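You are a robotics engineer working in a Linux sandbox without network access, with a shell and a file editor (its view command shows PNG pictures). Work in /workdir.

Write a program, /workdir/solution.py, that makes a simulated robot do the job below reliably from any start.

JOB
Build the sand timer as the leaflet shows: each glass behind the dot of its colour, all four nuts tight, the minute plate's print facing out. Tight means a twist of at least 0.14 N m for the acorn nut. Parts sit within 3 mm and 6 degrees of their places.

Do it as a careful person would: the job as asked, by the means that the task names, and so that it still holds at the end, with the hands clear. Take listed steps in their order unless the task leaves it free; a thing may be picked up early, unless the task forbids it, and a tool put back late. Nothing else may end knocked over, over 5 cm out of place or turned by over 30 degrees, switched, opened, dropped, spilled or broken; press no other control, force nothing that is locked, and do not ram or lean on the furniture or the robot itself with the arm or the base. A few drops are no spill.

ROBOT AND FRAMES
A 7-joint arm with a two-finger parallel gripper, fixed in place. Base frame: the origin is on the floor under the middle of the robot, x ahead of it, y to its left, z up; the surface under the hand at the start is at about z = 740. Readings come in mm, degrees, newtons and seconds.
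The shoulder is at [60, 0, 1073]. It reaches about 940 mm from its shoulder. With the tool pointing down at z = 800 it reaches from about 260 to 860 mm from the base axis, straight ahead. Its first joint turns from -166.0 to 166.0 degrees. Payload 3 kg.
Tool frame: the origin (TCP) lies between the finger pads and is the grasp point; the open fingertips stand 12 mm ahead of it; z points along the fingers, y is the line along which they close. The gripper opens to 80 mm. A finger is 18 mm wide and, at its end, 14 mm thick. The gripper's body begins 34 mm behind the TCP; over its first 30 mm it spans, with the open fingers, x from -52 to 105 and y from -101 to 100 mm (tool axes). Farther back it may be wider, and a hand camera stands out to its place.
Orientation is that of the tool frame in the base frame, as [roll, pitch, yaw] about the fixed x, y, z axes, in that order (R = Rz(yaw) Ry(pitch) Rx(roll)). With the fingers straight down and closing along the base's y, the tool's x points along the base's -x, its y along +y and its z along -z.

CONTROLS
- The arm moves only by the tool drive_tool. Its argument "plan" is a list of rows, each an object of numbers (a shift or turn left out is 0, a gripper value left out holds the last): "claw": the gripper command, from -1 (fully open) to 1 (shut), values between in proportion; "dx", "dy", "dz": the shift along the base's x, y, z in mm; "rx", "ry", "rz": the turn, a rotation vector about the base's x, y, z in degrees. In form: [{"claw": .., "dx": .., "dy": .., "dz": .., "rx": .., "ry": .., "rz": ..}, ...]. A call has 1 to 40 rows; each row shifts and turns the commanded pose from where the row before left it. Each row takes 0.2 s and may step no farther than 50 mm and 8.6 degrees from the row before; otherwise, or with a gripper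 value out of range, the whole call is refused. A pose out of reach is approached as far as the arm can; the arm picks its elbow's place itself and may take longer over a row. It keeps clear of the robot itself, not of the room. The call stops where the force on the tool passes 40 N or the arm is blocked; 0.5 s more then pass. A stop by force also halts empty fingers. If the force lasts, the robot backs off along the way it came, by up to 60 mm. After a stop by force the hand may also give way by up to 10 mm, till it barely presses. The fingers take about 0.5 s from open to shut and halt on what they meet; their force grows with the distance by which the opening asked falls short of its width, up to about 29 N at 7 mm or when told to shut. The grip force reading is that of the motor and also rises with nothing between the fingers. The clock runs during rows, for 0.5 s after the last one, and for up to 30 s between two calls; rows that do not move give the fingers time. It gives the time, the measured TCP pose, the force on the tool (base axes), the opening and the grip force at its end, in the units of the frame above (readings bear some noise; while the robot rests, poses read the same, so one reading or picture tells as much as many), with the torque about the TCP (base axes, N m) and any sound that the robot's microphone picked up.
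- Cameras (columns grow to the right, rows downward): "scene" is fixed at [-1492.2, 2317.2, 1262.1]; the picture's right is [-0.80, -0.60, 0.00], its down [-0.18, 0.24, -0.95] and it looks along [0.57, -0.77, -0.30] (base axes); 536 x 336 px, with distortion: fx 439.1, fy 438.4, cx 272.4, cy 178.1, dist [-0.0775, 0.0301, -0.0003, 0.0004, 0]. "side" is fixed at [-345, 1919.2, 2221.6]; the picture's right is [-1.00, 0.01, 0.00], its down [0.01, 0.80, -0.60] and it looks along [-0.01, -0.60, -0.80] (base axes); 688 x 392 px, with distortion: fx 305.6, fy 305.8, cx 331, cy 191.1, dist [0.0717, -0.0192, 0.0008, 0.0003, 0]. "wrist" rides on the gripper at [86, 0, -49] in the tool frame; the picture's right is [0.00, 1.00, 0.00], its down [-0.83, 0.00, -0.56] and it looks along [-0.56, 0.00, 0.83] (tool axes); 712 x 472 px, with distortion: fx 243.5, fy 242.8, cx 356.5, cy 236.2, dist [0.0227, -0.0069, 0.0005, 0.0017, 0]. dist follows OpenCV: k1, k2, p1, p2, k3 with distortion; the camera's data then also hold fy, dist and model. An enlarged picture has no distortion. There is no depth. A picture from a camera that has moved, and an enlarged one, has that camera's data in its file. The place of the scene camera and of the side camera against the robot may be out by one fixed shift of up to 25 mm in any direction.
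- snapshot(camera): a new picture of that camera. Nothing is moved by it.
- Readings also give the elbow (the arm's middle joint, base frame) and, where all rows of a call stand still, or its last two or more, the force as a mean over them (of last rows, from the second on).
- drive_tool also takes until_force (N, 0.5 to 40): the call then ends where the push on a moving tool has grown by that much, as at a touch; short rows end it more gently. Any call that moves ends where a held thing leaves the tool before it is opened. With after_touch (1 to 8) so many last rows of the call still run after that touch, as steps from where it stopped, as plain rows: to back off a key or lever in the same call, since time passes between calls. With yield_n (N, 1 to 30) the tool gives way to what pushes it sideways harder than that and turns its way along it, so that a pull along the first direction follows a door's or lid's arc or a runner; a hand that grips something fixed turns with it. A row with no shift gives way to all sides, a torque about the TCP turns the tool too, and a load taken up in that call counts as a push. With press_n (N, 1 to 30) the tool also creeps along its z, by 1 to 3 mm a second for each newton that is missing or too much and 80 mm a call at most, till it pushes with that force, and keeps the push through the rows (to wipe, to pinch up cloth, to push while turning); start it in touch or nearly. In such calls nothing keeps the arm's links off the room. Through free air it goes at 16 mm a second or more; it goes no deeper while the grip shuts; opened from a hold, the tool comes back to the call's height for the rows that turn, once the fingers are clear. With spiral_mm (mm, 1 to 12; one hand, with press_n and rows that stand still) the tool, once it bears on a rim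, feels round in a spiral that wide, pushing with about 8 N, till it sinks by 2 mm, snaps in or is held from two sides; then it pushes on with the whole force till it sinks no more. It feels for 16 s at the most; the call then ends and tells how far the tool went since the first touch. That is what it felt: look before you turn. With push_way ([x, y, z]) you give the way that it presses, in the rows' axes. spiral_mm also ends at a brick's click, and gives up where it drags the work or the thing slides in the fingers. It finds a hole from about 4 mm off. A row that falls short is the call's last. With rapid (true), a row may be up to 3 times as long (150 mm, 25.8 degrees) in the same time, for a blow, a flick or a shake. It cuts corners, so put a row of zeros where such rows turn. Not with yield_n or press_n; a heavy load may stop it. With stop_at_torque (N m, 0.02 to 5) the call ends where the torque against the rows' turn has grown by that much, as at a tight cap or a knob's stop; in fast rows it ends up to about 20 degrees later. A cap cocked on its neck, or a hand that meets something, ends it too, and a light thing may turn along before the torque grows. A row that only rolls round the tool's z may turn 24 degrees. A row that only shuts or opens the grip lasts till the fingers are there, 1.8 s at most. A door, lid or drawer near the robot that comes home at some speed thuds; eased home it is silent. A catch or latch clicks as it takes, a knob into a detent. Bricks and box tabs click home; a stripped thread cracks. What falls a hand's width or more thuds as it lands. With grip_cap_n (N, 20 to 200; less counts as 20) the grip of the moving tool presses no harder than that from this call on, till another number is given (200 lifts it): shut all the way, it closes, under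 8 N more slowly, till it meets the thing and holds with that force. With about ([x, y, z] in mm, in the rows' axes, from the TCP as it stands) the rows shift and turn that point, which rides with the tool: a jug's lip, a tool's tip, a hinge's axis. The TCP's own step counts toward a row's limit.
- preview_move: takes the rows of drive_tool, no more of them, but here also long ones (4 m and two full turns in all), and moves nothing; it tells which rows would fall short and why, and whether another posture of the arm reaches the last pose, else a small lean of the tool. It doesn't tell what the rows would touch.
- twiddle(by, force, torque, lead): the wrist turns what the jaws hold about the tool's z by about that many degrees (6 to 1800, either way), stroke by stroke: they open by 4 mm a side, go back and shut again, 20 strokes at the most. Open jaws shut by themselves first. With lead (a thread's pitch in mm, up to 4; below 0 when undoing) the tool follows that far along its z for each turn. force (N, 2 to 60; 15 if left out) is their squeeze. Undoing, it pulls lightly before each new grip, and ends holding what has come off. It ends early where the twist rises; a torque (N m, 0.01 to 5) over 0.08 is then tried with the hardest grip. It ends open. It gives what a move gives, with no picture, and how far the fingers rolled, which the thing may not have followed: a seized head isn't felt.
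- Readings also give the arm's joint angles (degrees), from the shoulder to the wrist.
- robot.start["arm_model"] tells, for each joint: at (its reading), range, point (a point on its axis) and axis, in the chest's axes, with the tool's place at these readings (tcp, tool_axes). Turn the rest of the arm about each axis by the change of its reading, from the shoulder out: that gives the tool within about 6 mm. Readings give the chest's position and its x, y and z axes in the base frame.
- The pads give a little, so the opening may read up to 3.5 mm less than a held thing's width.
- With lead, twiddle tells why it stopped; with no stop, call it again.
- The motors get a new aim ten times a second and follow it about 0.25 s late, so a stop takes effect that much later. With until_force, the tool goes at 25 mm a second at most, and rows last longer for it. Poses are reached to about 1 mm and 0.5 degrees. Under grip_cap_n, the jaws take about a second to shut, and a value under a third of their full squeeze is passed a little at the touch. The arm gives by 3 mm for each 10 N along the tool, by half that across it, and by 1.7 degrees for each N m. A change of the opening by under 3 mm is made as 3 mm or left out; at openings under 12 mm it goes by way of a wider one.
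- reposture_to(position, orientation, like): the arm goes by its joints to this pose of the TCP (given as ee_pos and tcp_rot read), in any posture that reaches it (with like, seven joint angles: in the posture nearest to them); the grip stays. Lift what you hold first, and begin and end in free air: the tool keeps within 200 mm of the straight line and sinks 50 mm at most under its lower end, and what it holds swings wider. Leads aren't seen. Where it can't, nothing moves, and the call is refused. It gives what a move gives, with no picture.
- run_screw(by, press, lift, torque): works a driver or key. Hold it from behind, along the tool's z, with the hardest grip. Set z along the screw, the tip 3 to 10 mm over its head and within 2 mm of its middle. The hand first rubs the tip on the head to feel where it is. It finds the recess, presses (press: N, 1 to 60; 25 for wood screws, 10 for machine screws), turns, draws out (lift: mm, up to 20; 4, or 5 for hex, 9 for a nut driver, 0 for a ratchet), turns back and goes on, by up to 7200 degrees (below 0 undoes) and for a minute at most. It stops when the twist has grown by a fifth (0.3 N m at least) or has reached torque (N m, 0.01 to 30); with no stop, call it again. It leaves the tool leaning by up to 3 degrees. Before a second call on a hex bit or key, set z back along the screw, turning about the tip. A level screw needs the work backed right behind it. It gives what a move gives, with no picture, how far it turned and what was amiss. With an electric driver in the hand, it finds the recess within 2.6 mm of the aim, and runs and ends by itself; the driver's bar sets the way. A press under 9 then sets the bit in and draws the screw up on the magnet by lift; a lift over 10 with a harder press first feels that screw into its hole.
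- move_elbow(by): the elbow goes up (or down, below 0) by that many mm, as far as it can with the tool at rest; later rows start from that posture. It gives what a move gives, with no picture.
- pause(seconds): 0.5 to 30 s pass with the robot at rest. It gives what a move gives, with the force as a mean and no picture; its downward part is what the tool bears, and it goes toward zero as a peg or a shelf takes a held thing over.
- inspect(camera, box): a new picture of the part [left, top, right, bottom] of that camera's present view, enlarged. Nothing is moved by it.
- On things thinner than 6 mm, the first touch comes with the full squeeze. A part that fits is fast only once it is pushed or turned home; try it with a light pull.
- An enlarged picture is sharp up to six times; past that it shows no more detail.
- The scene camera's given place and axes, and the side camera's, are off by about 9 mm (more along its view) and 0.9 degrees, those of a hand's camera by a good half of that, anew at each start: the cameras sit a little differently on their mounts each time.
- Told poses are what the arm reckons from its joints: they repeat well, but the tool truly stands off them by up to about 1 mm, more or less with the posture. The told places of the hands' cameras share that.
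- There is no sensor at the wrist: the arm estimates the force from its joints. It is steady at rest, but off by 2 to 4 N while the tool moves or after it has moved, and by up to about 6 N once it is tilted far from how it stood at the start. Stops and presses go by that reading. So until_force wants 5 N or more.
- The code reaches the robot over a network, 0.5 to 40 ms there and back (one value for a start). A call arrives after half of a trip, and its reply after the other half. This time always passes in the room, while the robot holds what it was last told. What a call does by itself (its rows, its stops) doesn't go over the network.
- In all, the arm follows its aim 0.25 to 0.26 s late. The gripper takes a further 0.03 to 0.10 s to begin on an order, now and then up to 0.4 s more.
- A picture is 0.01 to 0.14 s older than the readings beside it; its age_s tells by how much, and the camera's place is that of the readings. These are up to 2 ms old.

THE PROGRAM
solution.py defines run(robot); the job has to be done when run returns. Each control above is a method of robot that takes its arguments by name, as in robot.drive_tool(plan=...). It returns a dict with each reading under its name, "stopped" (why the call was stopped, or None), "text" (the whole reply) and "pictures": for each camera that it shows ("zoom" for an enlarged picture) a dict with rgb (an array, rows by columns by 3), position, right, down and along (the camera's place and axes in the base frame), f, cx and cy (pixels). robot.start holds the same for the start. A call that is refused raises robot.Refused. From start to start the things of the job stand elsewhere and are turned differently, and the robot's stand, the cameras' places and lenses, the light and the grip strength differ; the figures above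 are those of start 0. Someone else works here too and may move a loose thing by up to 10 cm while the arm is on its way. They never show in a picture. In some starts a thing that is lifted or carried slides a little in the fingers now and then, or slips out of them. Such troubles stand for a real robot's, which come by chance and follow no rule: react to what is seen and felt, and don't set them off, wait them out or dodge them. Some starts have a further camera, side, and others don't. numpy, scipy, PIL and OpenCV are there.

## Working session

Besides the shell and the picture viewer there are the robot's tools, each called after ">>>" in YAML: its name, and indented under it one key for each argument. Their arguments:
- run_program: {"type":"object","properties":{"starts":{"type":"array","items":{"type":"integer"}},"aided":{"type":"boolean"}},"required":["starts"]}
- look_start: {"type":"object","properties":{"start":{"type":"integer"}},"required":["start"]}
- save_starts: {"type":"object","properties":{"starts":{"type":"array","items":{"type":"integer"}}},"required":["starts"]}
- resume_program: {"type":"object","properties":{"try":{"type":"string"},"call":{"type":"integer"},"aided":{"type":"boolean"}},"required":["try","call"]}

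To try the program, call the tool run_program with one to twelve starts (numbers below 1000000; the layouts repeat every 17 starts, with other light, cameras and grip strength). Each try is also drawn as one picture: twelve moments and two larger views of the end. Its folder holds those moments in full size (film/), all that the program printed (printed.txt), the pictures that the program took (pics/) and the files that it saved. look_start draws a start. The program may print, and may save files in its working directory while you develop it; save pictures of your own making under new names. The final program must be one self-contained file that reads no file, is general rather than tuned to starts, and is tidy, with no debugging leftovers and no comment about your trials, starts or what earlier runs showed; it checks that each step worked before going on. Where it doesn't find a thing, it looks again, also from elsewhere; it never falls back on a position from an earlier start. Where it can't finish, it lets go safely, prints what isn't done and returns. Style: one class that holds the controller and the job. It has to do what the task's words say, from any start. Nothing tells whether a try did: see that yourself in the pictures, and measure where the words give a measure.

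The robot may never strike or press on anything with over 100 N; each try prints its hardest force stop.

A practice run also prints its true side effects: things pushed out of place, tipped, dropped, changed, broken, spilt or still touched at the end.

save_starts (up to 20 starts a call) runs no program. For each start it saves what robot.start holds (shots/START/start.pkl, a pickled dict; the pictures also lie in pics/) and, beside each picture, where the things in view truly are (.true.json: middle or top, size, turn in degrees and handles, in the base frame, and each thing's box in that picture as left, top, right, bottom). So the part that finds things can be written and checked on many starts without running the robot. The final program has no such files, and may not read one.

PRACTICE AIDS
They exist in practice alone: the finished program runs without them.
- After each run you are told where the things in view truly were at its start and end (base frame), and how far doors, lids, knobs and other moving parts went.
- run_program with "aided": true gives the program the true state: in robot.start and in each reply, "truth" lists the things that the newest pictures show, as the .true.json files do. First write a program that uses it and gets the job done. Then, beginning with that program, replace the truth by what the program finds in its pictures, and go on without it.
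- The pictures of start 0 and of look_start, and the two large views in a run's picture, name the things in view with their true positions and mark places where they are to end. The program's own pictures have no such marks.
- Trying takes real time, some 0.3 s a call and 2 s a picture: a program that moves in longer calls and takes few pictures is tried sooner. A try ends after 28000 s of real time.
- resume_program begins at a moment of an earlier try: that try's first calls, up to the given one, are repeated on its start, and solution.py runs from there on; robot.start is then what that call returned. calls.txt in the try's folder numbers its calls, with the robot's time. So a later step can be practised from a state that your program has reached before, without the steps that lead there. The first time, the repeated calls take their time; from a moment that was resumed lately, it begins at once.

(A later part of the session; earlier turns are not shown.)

```bash
cd /workdir && sed -n 1040,1485p solution.py; ls src; ls *.py *.sh | tr '\n' ' '
```

```text
    """Points over the low things that are no loose parts: the peg board, the rack, the plate's block and whatever else."""
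    board = np.zeros((0, 3)) if board is None else apply(board, BOARD_CLOUD)
    known = [apply(part.pose, np.vstack(SOLIDS[part.kind])) for part in parts
             if part.pose[2, 3] < table + {"top": 17, "plate": 0}.get(part.kind, 3) or not is_upright(part)]
    for shape in filter(len, known + [board]):
        covered = covered & ~morph(cells_within(shape), cv2.MORPH_DILATE, 5)
    points = cell_points(2 * np.argwhere(morph(covered, cv2.MORPH_OPEN, 5)[::2, ::2])[:, ::-1])
    return np.vstack([np.c_[points, np.full(len(points), table + 16)], board])


def find_walls(outline):
    """The table's edges other than the one toward the robot, as inward normals and offsets: walls may stand there."""
    normals = unit(np.roll(outline, -1, 0) - outline)[:, 1::-1] * [-1, 1]
    return sorted(zip(normals, (normals * outline[:, :2]).sum(1)), key=lambda wall: wall[1])[:3]

# ---------------------------------------------------------------- the arm

DOWN = np.diag([-1.0, 1.0, -1.0, 1.0])


def read_arm(start):
    """The arm's kinematic model, moved into the base frame."""
    model = start["arm_model"]
    chest = shift(*start["chest position"])
    chest[:3, :3] = np.transpose(start["chest axes"])
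    axes = unit(np.array(model["axis"]) @ chest[:3, :3].T)
    tool = shift(*model["tcp"])
    tool[:3, :3] = Rotation.from_matrix(np.transpose(model["tool_axes"])).as_matrix()
    return SimpleNamespace(at=np.array(model["at"]), limits=np.array(model["range"]).T, axes=axes,
                           crosses=np.array([np.cross(np.eye(3), axis) for axis in axes]),
                           points=apply(chest, model["point"]), tool=chest @ tool)


def forward(arm, joints):
    """For rows of joint angles: the tool's poses, and each joint's axis and a point on it."""
    angles = np.radians(joints - arm.at)[..., None, None]
    turns = np.eye(3) + np.sin(angles) * arm.crosses + (1 - np.cos(angles)) * (arm.crosses @ arm.crosses)
    links = np.tile(np.eye(4), joints.shape + (1, 1))
    links[..., :3, :3] = turns
    links[..., :3, 3] = arm.points - (turns @ arm.points[..., None])[..., 0]
    for i in range(1, 7):
        links[:, i] = links[:, i - 1] @ links[:, i]
    axes = (links[..., :3, :3] @ arm.axes[..., None])[..., 0]
    points = (links[..., :3, :3] @ arm.points[..., None])[..., 0] + links[..., :3, 3]
    return links[:, 6] @ arm.tool, axes, points


def solve_arm(arm, poses, joints, rounds, upright=0.0):
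    """Joint angles that reach the poses, found from a guess, and whether each does so within the joints' ranges.

    With upright above zero the elbow is drawn to stand over the line from the shoulder to the wrist.
    """
    joints = np.array(joints, float)
    for _ in range(rounds):
        tool, axes, points = forward(arm, joints)
        rotation = Rotation.from_matrix(poses[:, :3, :3] @ tool[:, :3, :3].transpose(0, 2, 1)).as_rotvec()
        error = np.c_[(poses[:, :3, 3] - tool[:, :3, 3]) / 400, rotation]
        slopes = np.concatenate([np.cross(axes, tool[:, None, :3, 3] - points) / 400, axes], 2)
        damping = (1e-4 + 0.05 * (error ** 2).sum(1))[:, None, None] * np.eye(6)
        solver = slopes @ np.linalg.inv(slopes.transpose(0, 2, 1) @ slopes + damping)
        pull = -upright * np.radians(joints) * [0, 0, 1, 0, 0.1, 0, 0]
        error -= (pull[:, None] @ slopes)[:, 0]
        joints += np.clip(np.degrees(pull + (solver @ error[..., None])[..., 0]), -25, 25)
        joints[:, 3] = np.maximum(joints[:, 3], 31)
    tool = forward(arm, joints)[0]
    reached = (np.abs(tool - poses)[:, :3].reshape(-1, 12) < np.tile([0.01, 0.01, 0.01, 1.0], 3)).all(1)
    return joints, reached & ((joints > arm.limits[0] + 2) & (joints < arm.limits[1] - 2)).all(1)


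def postures(arm, poses):
    """The usual posture, elbow up, for each of some tool poses, and whether it is in reach."""
    poses = np.asarray(poses)
    joints = np.tile([0.0, 25, 0, 105, 0, 50, 0], (len(poses), 1))
    joints[:, 0] = heading((poses[:, :3, 3] - 200 * poses[:, :3, 2] - arm.points[0]).T)
    tool = forward(arm, joints)[0]
    relative = tool[:, :3, :3].transpose(0, 2, 1) @ poses[:, :3, :3]
    joints[:, 6] = np.degrees(np.arctan2(relative[:, 1, 0] - relative[:, 0, 1], relative[:, 0, 0] + relative[:, 1, 1]))
    joints = solve_arm(arm, poses, joints, 16, upright=0.5)[0]
    middle = arm.limits[:, 6].mean()
    joints[:, 6] = (joints[:, 6] - middle + 180) % 360 - 180 + middle
    return solve_arm(arm, poses, joints, 6)



# ---------------------------------------------------------------- planning

WIDTHS = {"seat": 30, "glass": 20, "cap": 27, "spindle": 18, "top": 50, "nut": 22, "plate": 3}
# How high over its foot the fingertips take a standing part, and how far from its foot they take a lying one.
TIPS = {"seat": 11, "glass": 82, "cap": 7, "spindle": 82, "top": 1.5, "nut": 2, "plate": 20}
GRIP_POINTS = {"seat": 12, "glass": 88, "cap": 9, "spindle": 89, "nut": 9.5}
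PAD = 3.3
CARRY_HEIGHT, GATE_HEIGHT, GATE_RADII = 50, 300.0, (400.0, 560.0)
YAWS = range(0, 360, 10)


def grid(xs, ys, z, spacing=6):
    return corners(*(np.linspace(*ends, 2 + int(np.ptp(ends) / spacing)) for ends in (xs, ys)), (z,))


def cloud(kind):
    """Points that cover a part's surface."""
    if kind == "plate":
        return np.vstack([grid((-65, 65), (-1.5, 1.5), z) for z in (0, 16, 32)])
    if kind == "top":
        return np.vstack([grid(*np.c_[solid.min(0), solid.max(0)][:2], 12) for solid in SOLIDS[kind]])
    levels = np.linspace(HEIGHTS[kind], 0, 2 + int(HEIGHTS[kind] / 8))
    return np.vstack([circle_edge(0, 0, level, max(2, *(r for r, z in PROFILES[kind] if z >= level - 2)), 6)[:, :3]
                      for level in levels])


CLOUDS = {kind: cloud(kind) for kind in WIDTHS}
DECK_CLOUD = grid((-105, 105), (-70, 46), DECK, 8)
BASE_CLOUD = np.vstack([DECK_CLOUD] + [circle_edge(x, y, z, 2.9)[::2, :3] for x, y in RODS for z in np.arange(ROD_TIP, DECK, -10)])
LEAFLET_CLOUD = apply(turn(x=90 - LEAFLET_LEAN), grid((-LEAFLET_WIDTH / 2, LEAFLET_WIDTH / 2), (0, LEAFLET_LENGTH + 6), 2, 12))
PEG_CLOUD = corners((-3, 3), (-3, 3), (12, 22, 32, 42))
BOARD_CLOUD = np.vstack([grid((-125, 125), (-22, 127), -0.5)] + [grid((x - 4, x + 4), (36, 120), 10) for x in (-62, 62)])


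def pointing(yaw, tilt=0.0):
    """The tool's turn with the camera's side toward a heading; a tilt above zero leans the hand away from that side."""
    return turn(z=yaw + 180) @ DOWN @ turn(y=tilt)


def pinch(tips, yaw, tilt):
    """The tool's pose with the pads' middle over the origin and the fingertips at a height."""
    reach = 8.9 * np.cos(np.radians(tilt)) + 9.2 * abs(np.sin(np.radians(tilt)))
    return shift(z=tips + reach) @ pointing(yaw, tilt) @ shift(z=-PAD)


def opening(kind):
    return WIDTHS[kind] + (20 if kind in ("top", "plate") else 14)


def grasps(part):
    """Groups of tool poses that take a part, the plainest first; within a group it sits alike in the fingers."""
    kind, pose, tips = part.kind, part.pose, TIPS[part.kind]
    if kind == "plate":
        return [[pose @ turn(z=end) @ shift(z=5) @ turn(x=side * roll) @ shift(x=-59) @ pinch(tips - 5, 0, tilt)]
                for roll in (0, 5, 9, 13) for tilt in (25, 15, 35) for end in (0, 180) for side in (-1, 1)[:2 if roll else 1]]
    if kind == "top":
        return [[pose @ turn(z=end) @ shift(x=x) @ pinch(tips, 0, tilt) for end in (0, 180)]
                for x in (0, -15, 15, -28, 28) for tilt in (0, 15, -15, 30)]
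    if is_upright(part):
        high = 16 if kind == "cap" else max(tips, 8)
        stances = [(tips, tilt) for tilt in (0, -10, 10, 20, -20, 30, 40, 50)] + [(high, 55)]
        return [[pose @ pinch(tips, yaw, tilt) for yaw in range(0, 360, 10 if tilt < 30 else 5)] for tips, tilt in stances]
    if pose[2, 2] < -0.9:
        head = pose @ shift(z=HEIGHTS[kind]) @ turn(x=180)
        return [[head @ pinch(max(1.5, HEIGHTS[kind] - 19), yaw, tilt) for yaw in YAWS] for tilt in (50, 0, 25)]
    point, floor = apply(pose, [0, 0, GRIP_POINTS[kind]]), foot_of(kind, pose)
    below, tips = shift(*point[:2], floor) @ turn(z=heading(pose[:3, 2])), max(1.3, point[2] - floor - 11)
    return [[below @ pinch(tips, yaw, tilt)] for yaw, tilt in ((180, 50), (0, -25), (180, 0), (0, 0), (180, 25))]


def snatches(part):
    """Pairs of grasps and an opening that take a fallen part just to move it: askew by its middle, or anywhere along it."""
    kind, floor = part.kind, foot_of(part.kind, part.pose)

    def groups(alongs, skews, tilts):
        points = apply(part.pose, corners((0,), (0,), HEIGHTS[kind] / 2 + np.array(alongs)))
        tips = np.maximum(floor + 1.8, points[:, 2] - min(11, RADII[kind] - 1.8))
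        return [[shift(*point[:2]) @ pinch(tip, heading(part.pose[:3, 2]) + side + skew, tilt)]
                for point, tip in zip(points, tips) for skew in skews for side in (0, 180) for tilt in tilts]

    if HEIGHTS[kind] < 50:
        return [(groups([0], (90, -90, 68, -68, 45, -45, 22, -22, 0), (0, 25, -25, 50)), 50)]
    return [(groups([0], (0, 22, -22, 45, -45), (0, 25, -25)), 80),
            (groups((0, 20, -20, 41, -41), [0], (0, 25, -25)), 2 * RADII[kind] + 12)]


def edge_pinches(plate):
    """Tool poses, each a group of its own, that take the plate across its width if it lies about flat."""
    flat = plate.pose @ shift(z=16) @ turn(x=np.copysign(90, -plate.pose[2, 1])) @ shift(z=-1.5)
    return [[flat @ shift(x=x) @ pinch(2, yaw, tilt)] for tilt in (0, 20, -20) for x in (0, -20, 20, -40, 40)
            for yaw in (0, 180) if flat[2, 2] > 0.9]


def sidestep(kind, pose, hold):
    """The shift by which the open hand gets clear to rise: none, unless a finger is under the plate."""
    return 20 * pose[:3, 2] * (kind == "plate" and pose[2, 2] < 0.8 and not by_edges(kind, hold))


def width_of(kind, hold):
    return HEIGHTS[kind] if by_edges(kind, hold) else WIDTHS[kind]


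def hold_of(part, tool):
    """A part's pose in the tool's frame once the pads have centred it and, as far as they can, squared it."""
    local = inverse(tool) @ part.pose
    if HEIGHTS[part.kind] < 50 and abs(local[1, 2]) > 0.3:
        return shift(y=-apply(local, [0, 0, HEIGHTS[part.kind] / 2])[1]) @ local
    along = ([0, 0, PAD] - local[:3, 3]) @ local[:3, 2]
    x, _, z = apply(local, [0, 0, along])
    reverse = part.kind == "plate" and local[1, 1] < 0
    return shift(x, 0, z) @ turn(y=heading(local[[2, 0], 2])) @ turn(z=180 * reverse) @ shift(z=-along)


def held_end(hold):
    """The end by which the plate is held: 1 or -1 along its x."""
    return np.sign(inverse(hold)[0, 3])


def wall_room(scene, points):
    """How far points lie inside the walls."""
    return np.min([points[..., :2] @ normal - offset for normal, offset in scene.walls], axis=0)


def room(scene, poses, solids):
    """For each tool pose, how far some convex solids that ride with the tool keep from the scene's points and walls."""
    vertices = np.vstack(solids)
    span = np.linalg.norm(vertices, axis=1).max() + 30
    near = scene.points[((scene.points > poses[:, :3, 3].min(0) - span) & (scene.points < poses[:, :3, 3].max(0) + span)).all(1)]
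    planes = [np.unique(ConvexHull(solid).equations.round(3), axis=0) for solid in solids]
    result = []
    for pose in poses:
        local = (near - pose[:3, 3]) @ pose[:3, :3]
        local = local[((local > vertices.min(0) - 30) & (local < vertices.max(0) + 30)).all(1)]
        gaps = [(local @ faces[:, :3].T + faces[:, 3]).max(1).min(initial=30) for faces in planes]
        result.append(min(*gaps, wall_room(scene, apply(pose, vertices)).min()))
    return np.array(result)


def lowest(scene, poses, solids):
    """For each tool pose, how far some solids that ride with the tool keep above the table."""
    return (poses[:, 2, :3] @ np.vstack(solids).T).min(1) + poses[:, 2, 3] - scene.table


def comfort(arm, scene, poses, gap):
    """How roomy and easy each tool pose is; minus infinity where it is blocked or out of reach."""
    poses = np.asarray(poses)
    joints, reached = postures(arm, poses)
    reached &= (np.abs(joints - arm.limits[:, None]) > 3.5 + scene.spare).all((0, 2)) & (lowest(scene, poses, fingers(gap)) > 0)
    merits = np.full(len(poses), -np.inf)
    if reached.any():
        poses, joints = poses[reached], joints[reached]
        elbow, wrist = forward(arm, joints)[2][:, [3, 5]].transpose(1, 0, 2)
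        links = [np.minimum(np.minimum(wall_room(scene, middle), middle[:, 2] - scene.table), scene.tree.query(middle)[0]) - 65
                 for middle in (wrist, wrist + 100 * unit(elbow - wrist))]
        body = np.min([room(scene, poses, BODY), lowest(scene, poses, BODY), *links], axis=0)
        tips = room(scene, poses, fingers(gap))
        strain = 0.3 * np.maximum(0, 55 - joints[:, 3]) + 0.01 * np.abs(joints[:, 6] - arm.limits[:, 6].mean())
        merit = 5 * np.log(np.clip(body, 1, 20) * np.clip(tips, 1, 10) / 200) - strain
        merits[reached] = np.where((body > 1 + scene.spare) & (tips > scene.spare), merit, -np.inf)
    return merits


def between(start, goal, spacing):
    step = difference(start, goal)
    return [nudge(start, step * share) for share in np.linspace(0, 1, 2 + int(np.linalg.norm(step[:3]) / spacing))]


def backed(pose, slant, rise):
    """A tool pose drawn back along its fingers by a slant, or else raised."""
    return pose @ shift(z=-slant) if slant else shift(z=rise) @ pose


def gate_of(arm, table, pose):
    """The pose, high up and near the robot, from which the arm may swing freely."""
    outward = pose[:2, 3] - arm.points[0, :2]
    place = arm.points[0, :2] + unit(outward) * np.clip(np.linalg.norm(outward), *GATE_RADII)
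    hang = -(np.vstack(BODY) @ pose[2, :3]).min()
    return shift(*place - pose[:2, 3], table + GATE_HEIGHT + max(0, hang - 35) - pose[2, 3]) @ pose


def route(arm, scene, poses, gap, load, aside=(0, 0, 0), slant=0):
    """The best way from a gate straight down to one of some tool poses, with a load and room to step aside.

    With a slant, so many mm at the way's end run along the fingers.
    """
    poses = np.reshape(poses, (-1, 4, 4))
    merits = comfort(arm, scene, poses, gap) if len(poses) else np.zeros(0)
    for index in np.argsort(-merits)[:min(8, np.isfinite(merits).sum())]:
        pose, gate = poses[index], gate_of(arm, scene.table, poses[index])
        foot = lowest(scene, pose[None], fingers(gap) + [load])[0]
        for lift in dict.fromkeys(max(45, height - foot) for height in (175, 140, 105, 70)):
            lifted = shift(z=lift) @ pose @ shift(z=-slant)
            up = between(pose, pose @ shift(z=-slant), 20)[:-1] + between(pose @ shift(z=-slant), lifted, 20)
            across = between(lifted, gate, 30)
            merit = comfort(arm, scene, [*up, *shift(*aside) @ up, *across], gap).min()
            if np.isfinite(merit) and room(scene, np.array(across), [load]).min() > 4.5 + scene.spare:
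                return SimpleNamespace(pose=pose, slant=slant, lifted=lifted, gate=gate, merit=merit)
    return None


def low_path(arm, scene, joints, start, goal, gap, load):
    """Tool poses that bring a load straight from one pose to another, as low as it safely can go; None if that is blocked."""
    change = postures(arm, [goal])[0][0] - joints
    shares = np.linspace(0, 1, 2 + int(max(np.linalg.norm((goal - start)[:2, 3]) / 25, np.abs(change).max() / 7)))[:, None]
    poses = forward(arm, joints + shares * change)[0]
    poses[:, :3, 3] = start[:3, 3] + shares * (goal - start)[:3, 3]
    poses[0], poses[-1] = start, goal
    feet, needs = lowest(scene, poses, fingers(gap) + [load]), np.full(len(poses), np.inf)
    unwalled = SimpleNamespace(points=scene.points, walls=[(np.zeros(2), -np.inf)])
    for height in range(CARRY_HEIGHT, 240, 15):
        rest = np.flatnonzero(np.isinf(needs))
        if len(rest):
            raised = np.array([shift(z=height - feet[i]) @ poses[i] for i in rest])
            clear = (room(unwalled, raised, BODY + fingers(gap) + [load]) > 12) & np.isfinite(comfort(arm, scene, raised, gap))
            needs[rest[clear]] = height
    if np.isinf(needs).any():
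        return None
    needs = np.maximum(needs, np.maximum(np.r_[feet[0], needs[:-1]], np.r_[needs[1:], feet[-1]]))
    heights = np.minimum(np.maximum.accumulate(needs), np.maximum.accumulate(needs[::-1])[::-1])
    path = [shift(z=rise) @ pose for rise, pose in zip(heights - feet, poses)]
    passed = np.array([pose for pair in zip(path, path[1:]) for pose in between(*pair, 12)])
    return path + [goal] if np.isfinite(comfort(arm, scene, passed, gap)).all() and room(scene, passed, [load]).min() > 4.5 else None


def load_of(kind, hold):
    """The corners of the box round a held part, in the tool's frame."""
    vertices = np.vstack(SOLIDS[kind])
    return apply(hold, corners(*np.c_[vertices.min(0), vertices.max(0)]))


def route_to(arm, scene, kind, hold, goals):
    """The best way to bring a held part to one of some poses."""
    return route(arm, scene, [goal @ inverse(hold) for goal in goals], width_of(kind, hold) + 10, load_of(kind, hold))


def transfer(arm, scene, part, groups, gap, goals, slant=0):
    """The best way to one of some grasps of a part from which it can be brought to a pose that goals gives for its hold."""
    best = None
    for rank, group in enumerate(groups):
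        cost, hold = 6 * rank / len(groups), hold_of(part, group[0])
        if best and best.merit > -4 - cost:
            break
        taking = route(arm, scene, group, gap, load_of(part.kind, hold), sidestep(part.kind, part.pose, hold), slant)
        putting = taking and route_to(arm, scene, part.kind, hold, goals(hold))
        if putting:
            taking.part, taking.gap, taking.merit = part, gap, taking.merit + putting.merit - cost
            best = taking if not best or taking.merit > best.merit else best
    return best


def free_spots(arm, scene, radius):
    """Places on the table, within easy reach and clear for some radius, that have the most room round them."""
    places = np.array([arm.points[0] * [1, 1, 0] + apply(turn(z=a), [r, 0, scene.table])
                       for r in range(380, 700, 30) for a in range(-120, 121, 4)])
    places = places[scene.area[tuple(np.round((places[:, :2] - MAP[:2, 2]) / CELL).astype(int).T[::-1])]]
    low, high = (KDTree(scene.points[scene.points[:, 2] > scene.table + z, :2]).query(places[:, :2])[0] for z in (0, 45))
    scores = np.minimum(low, radius + 50) + np.minimum(np.minimum(high, wall_room(scene, places)), 200) / 3
    found = []
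    for index in np.argsort(-scores):
        if len(found) < 5 and low[index] > radius and all(np.linalg.norm(places[index] - other) > 90 for other in found):
            found.append(places[index])
    return found


def standing_rests(arm, scene, kind):
    """Lists of poses in which to leave a part on the table: upright, and then leaning so that it stands up."""
    spots = free_spots(arm, scene, 115 if kind == "top" else 45)
    return [[resting(kind, spot, yaw, side) for spot in spots for yaw in range(0, 360, 30) for side in {-lean, lean}]
            for lean in ((0, 15, 28, 39) if kind in ("seat", "cap", "nut") else (0,))]


def lying_rests(arm, scene, kind):
    """Lists of poses in which to leave a part lying on the table, first those in which it is easy to stand up."""
    spots = free_spots(arm, scene, 45 + HEIGHTS[kind] / 4) if kind != "top" else []
    if not spots:
        return []
    poses = [resting(kind, spot, yaw, lean) for spot in spots for yaw in range(0, 360, 20) for lean in (-90, 90)]
    merits = comfort(arm, scene, [grasps(SimpleNamespace(kind=kind, pose=pose))[0][0] for pose in poses], opening(kind))
    return [[pose for pose, merit in zip(poses, merits) if merit > merits.max() - 3],
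            [resting(kind, spot, yaw, lean) for spot in spots for yaw in range(0, 360, 30) for lean in (-105, 105)]]


def rests_on_top(arm, scene, base, side, grips):
    """Poses across the timer's top, with one side up, in which the plate can well be taken by one of some grips."""
    poses = [base @ shift(x, y, TOP_SEAT + 13.5) @ turn(z=yaw + skew) @ turn(x=90 * side) @ shift(z=-16)
             for x in (-38, -28, 28, 38) for y in (-12, 12) for yaw in (90, 270) for skew in (0, -15, 15, -30, 30)]
    ways = [route(arm, scene, pose @ grips, opening("plate"), FINGER[0], sidestep("plate", pose, DOWN)) for pose in poses]
    merits = np.array([way.merit if way else -np.inf for way in ways])
    return [pose for pose, merit in zip(poses, merits) if merit > merits.max() - 2]


def dragging(arm, scene, plate):
    """The way to the end of a pull that draws the fallen plate into the open, and the press on it with which that begins."""
    foot = foot_of("plate", plate.pose)
    lying = shift(*middle_of(plate)[:2]) @ turn(z=heading(plate.pose[:3, 0]))
    shape = [corners((-62, 62), (-12, 12), (foot + 3, foot + 40))]
    least = min(3, room(scene, lying[None], shape)[0]) - 1
    pulls = [shift(*(lying @ turn(z=a))[:2, 0] * distance) for distance in (50, 80, 120, 160) for a in range(0, 360, 15)]
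    pulls = [pull for pull in pulls if room(scene, np.array(between(lying, pull @ lying, 8)), shape).min() > least]
    merits = [comfort(arm, scene, [pull @ lying @ pinch(scene.table + 2, yaw, 0) for yaw in (0, 180)], 60).max()
              - 0.03 * np.linalg.norm(pull[:3, 3]) for pull in pulls]
    ribs = [apply(plate.pose, [[x, 0, 0], [x, 0, 32]]) for x in (0, -25, 25, -52, 52)]
    groups = [np.array([shift(*rib.mean(0)[:2], rib[:, 2].max()) @ pinch(2, yaw, tilt)
                        for yaw in range(0, 360, 15) for tilt in (0, 20, -20, 40, -35, 55, 65)]) for rib in ribs]
    groups = [presses[np.isfinite(comfort(arm, scene, presses, 0))] for presses in groups]
    for index, presses in product(np.argsort(merits)[::-1][:min(12, np.isfinite(merits).sum())], groups):
        way = route(arm, scene, pulls[index] @ presses, 0, FINGER[0])
        if way:
            way.press = inverse(pulls[index]) @ way.pose
            lane = np.array(between(way.pose, way.press, 12))
            if np.isfinite(comfort(arm, scene, [*lane, *shift(z=8) @ lane], 0)).all():
                return way
    return None


def push_poses(end, x):
    """Tool poses on the base with the outside of a wide open finger in the slot's line, at x toward one end."""
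    stances = (90, 20), (90, 30), (90, 14), (-90, -20), (-90, -14)
    return np.array([shift(end * (x + 54.2), SLOT_Y) @ pinch(37, yaw, tilt) for yaw, tilt in stances])


def come_to_rest(kind, pose):
    """The pose in which a part settles, upright or lying, from where it is let go."""
    spot = [*apply(pose, [0, 0, HEIGHTS[kind] / 2])[:2], foot_of(kind, pose)]
    if kind == "plate":
        return pose
    if pose[2, 2] > 0.7:
        return resting(kind, spot, heading(pose[:3, 0]), 0)
    return resting(kind, spot, heading(pose[:3, 2]), 90)


# ---------------------------------------------------------------- the job

TABLE = 740.0
NUT_TORQUE, NUT_PITCH, NUT_START = 0.2, 1.0, 5.3
# The leaflet's steps: the kind of part, its colour, its foot's place on the base, and how far it slides in.
STEPS = ([("seat", "wood", (x, 0, 14), 8) for x in POCKETS]
         + [("glass", None, (x, 0, 19.5), 14.5) for x in POCKETS]
         + [("cap", "steel", (x, 0, 102.5), 12) for x in POCKETS]
         + [("spindle", "wood", (x, y, DECK), ROD_TIP - DECK) for x, y in RODS]
         + [("top", "walnut", (0, 0, TOP_SEAT), ROD_TIP - TOP_SEAT)]
         + [("nut", "yellow", (x, y, TOP_SEAT + 11.7), 1.5) for x, y in RODS]
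         + [("plate", "ivory", (0, SLOT_Y, DECK - SLOT_DEPTH), SLOT_DEPTH + 1)])
# The path of the plate's leading corner: how far beside the slot, and how high over the deck.
WEAVE = (4, 1.5), (4, -1), (-4, -2), (4, -3), (-3, -4), (2, -5), (-2, -6), (1.5, -6.8), (-1.5, -7.5), (0, -8)
TRIAL_OFFSETS = (0, 0), (0, 0), (1.2, 0), (-1.2, 0), (0, 1.2), (0, -1.2), (1, 1), (-1, -1), (1, -1), (-1, 1)
TILES = [(x, y, x + 360, y + 240) for x in (0, 352) for y in (0, 232)]


def camera_pose(picture):
    pose = shift(*picture["position"])
    pose[:3, :3] = Rotation.from_matrix(np.c_[picture["right"], picture["down"], picture["along"]]).as_matrix()
    return pose


def rows_between(start, goal, step):
    change = difference(start, goal)
    count = int(np.ceil(max(np.linalg.norm(change[:3]) / step, np.linalg.norm(change[3:]) / 8, 1e-6)))
    return [dict(zip(("dx", "dy", "dz", "rx", "ry", "rz"), (change / count).tolist()))] * count


class TimerBuilder:
a_head.py
b_geom.py
c_shapes.py
d_vision.py
e_hand.py
f_scene.py
g_arm.py
h_plan.py
i_job.py
brief.py ck.py dev.py devwrap.py ed.py endm.sh exp10.py exp11.py exp12.py exp13.py exp14.py exp15.py exp16.py exp17.py exp18.py exp19.py exp20.py exp21.py exp22.py exp23.py exp8.py exp9.py exp_common.py lib0.py m2.py m3.py m4.py m5.py m6.py m7.py m8.py meas.py mk.sh mont.py mz.py p1.py p2.py p3.py p4.py p5.py rs.py solution.py summ.py sv.py sv2.py t1.py t10.py t11.py t12.py t13.py t14.py t15.py t16.py t17.py t18.py t19.py t2.py t20.py t21.py t22.py t23.py t24.py t25.py t26.py t27.py t28.py t29.py t3.py t30.py t31.py t32.py t33.py t34.py t35.py t36.py t37.py t38.py t39.py t4.py t40.py t41.py t42.py t43.py t44.py t45.py t46.py t47.py t48.py t49.py t5.py t50.py t50b.py t50c.py t51.py t52.py t53.py t54.py t55.py t56.py t57.py t58.py t59.py t6.py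 t60.py t7.py t8.py t9.py 
```

```bash
cd /workdir && cmp solution.py runs/042_start256/solution.py && echo "solution.py is the version tried"; python3 -m py_compile solution.py && echo compiles; grep -n -E "open\(|truth|pickle|imwrite|imread|np\.(save|load)" solution.py; cat runs/042_start2*/printed.txt | grep -c slipped
```

```text
solution.py is the version tried
compiles
13
```

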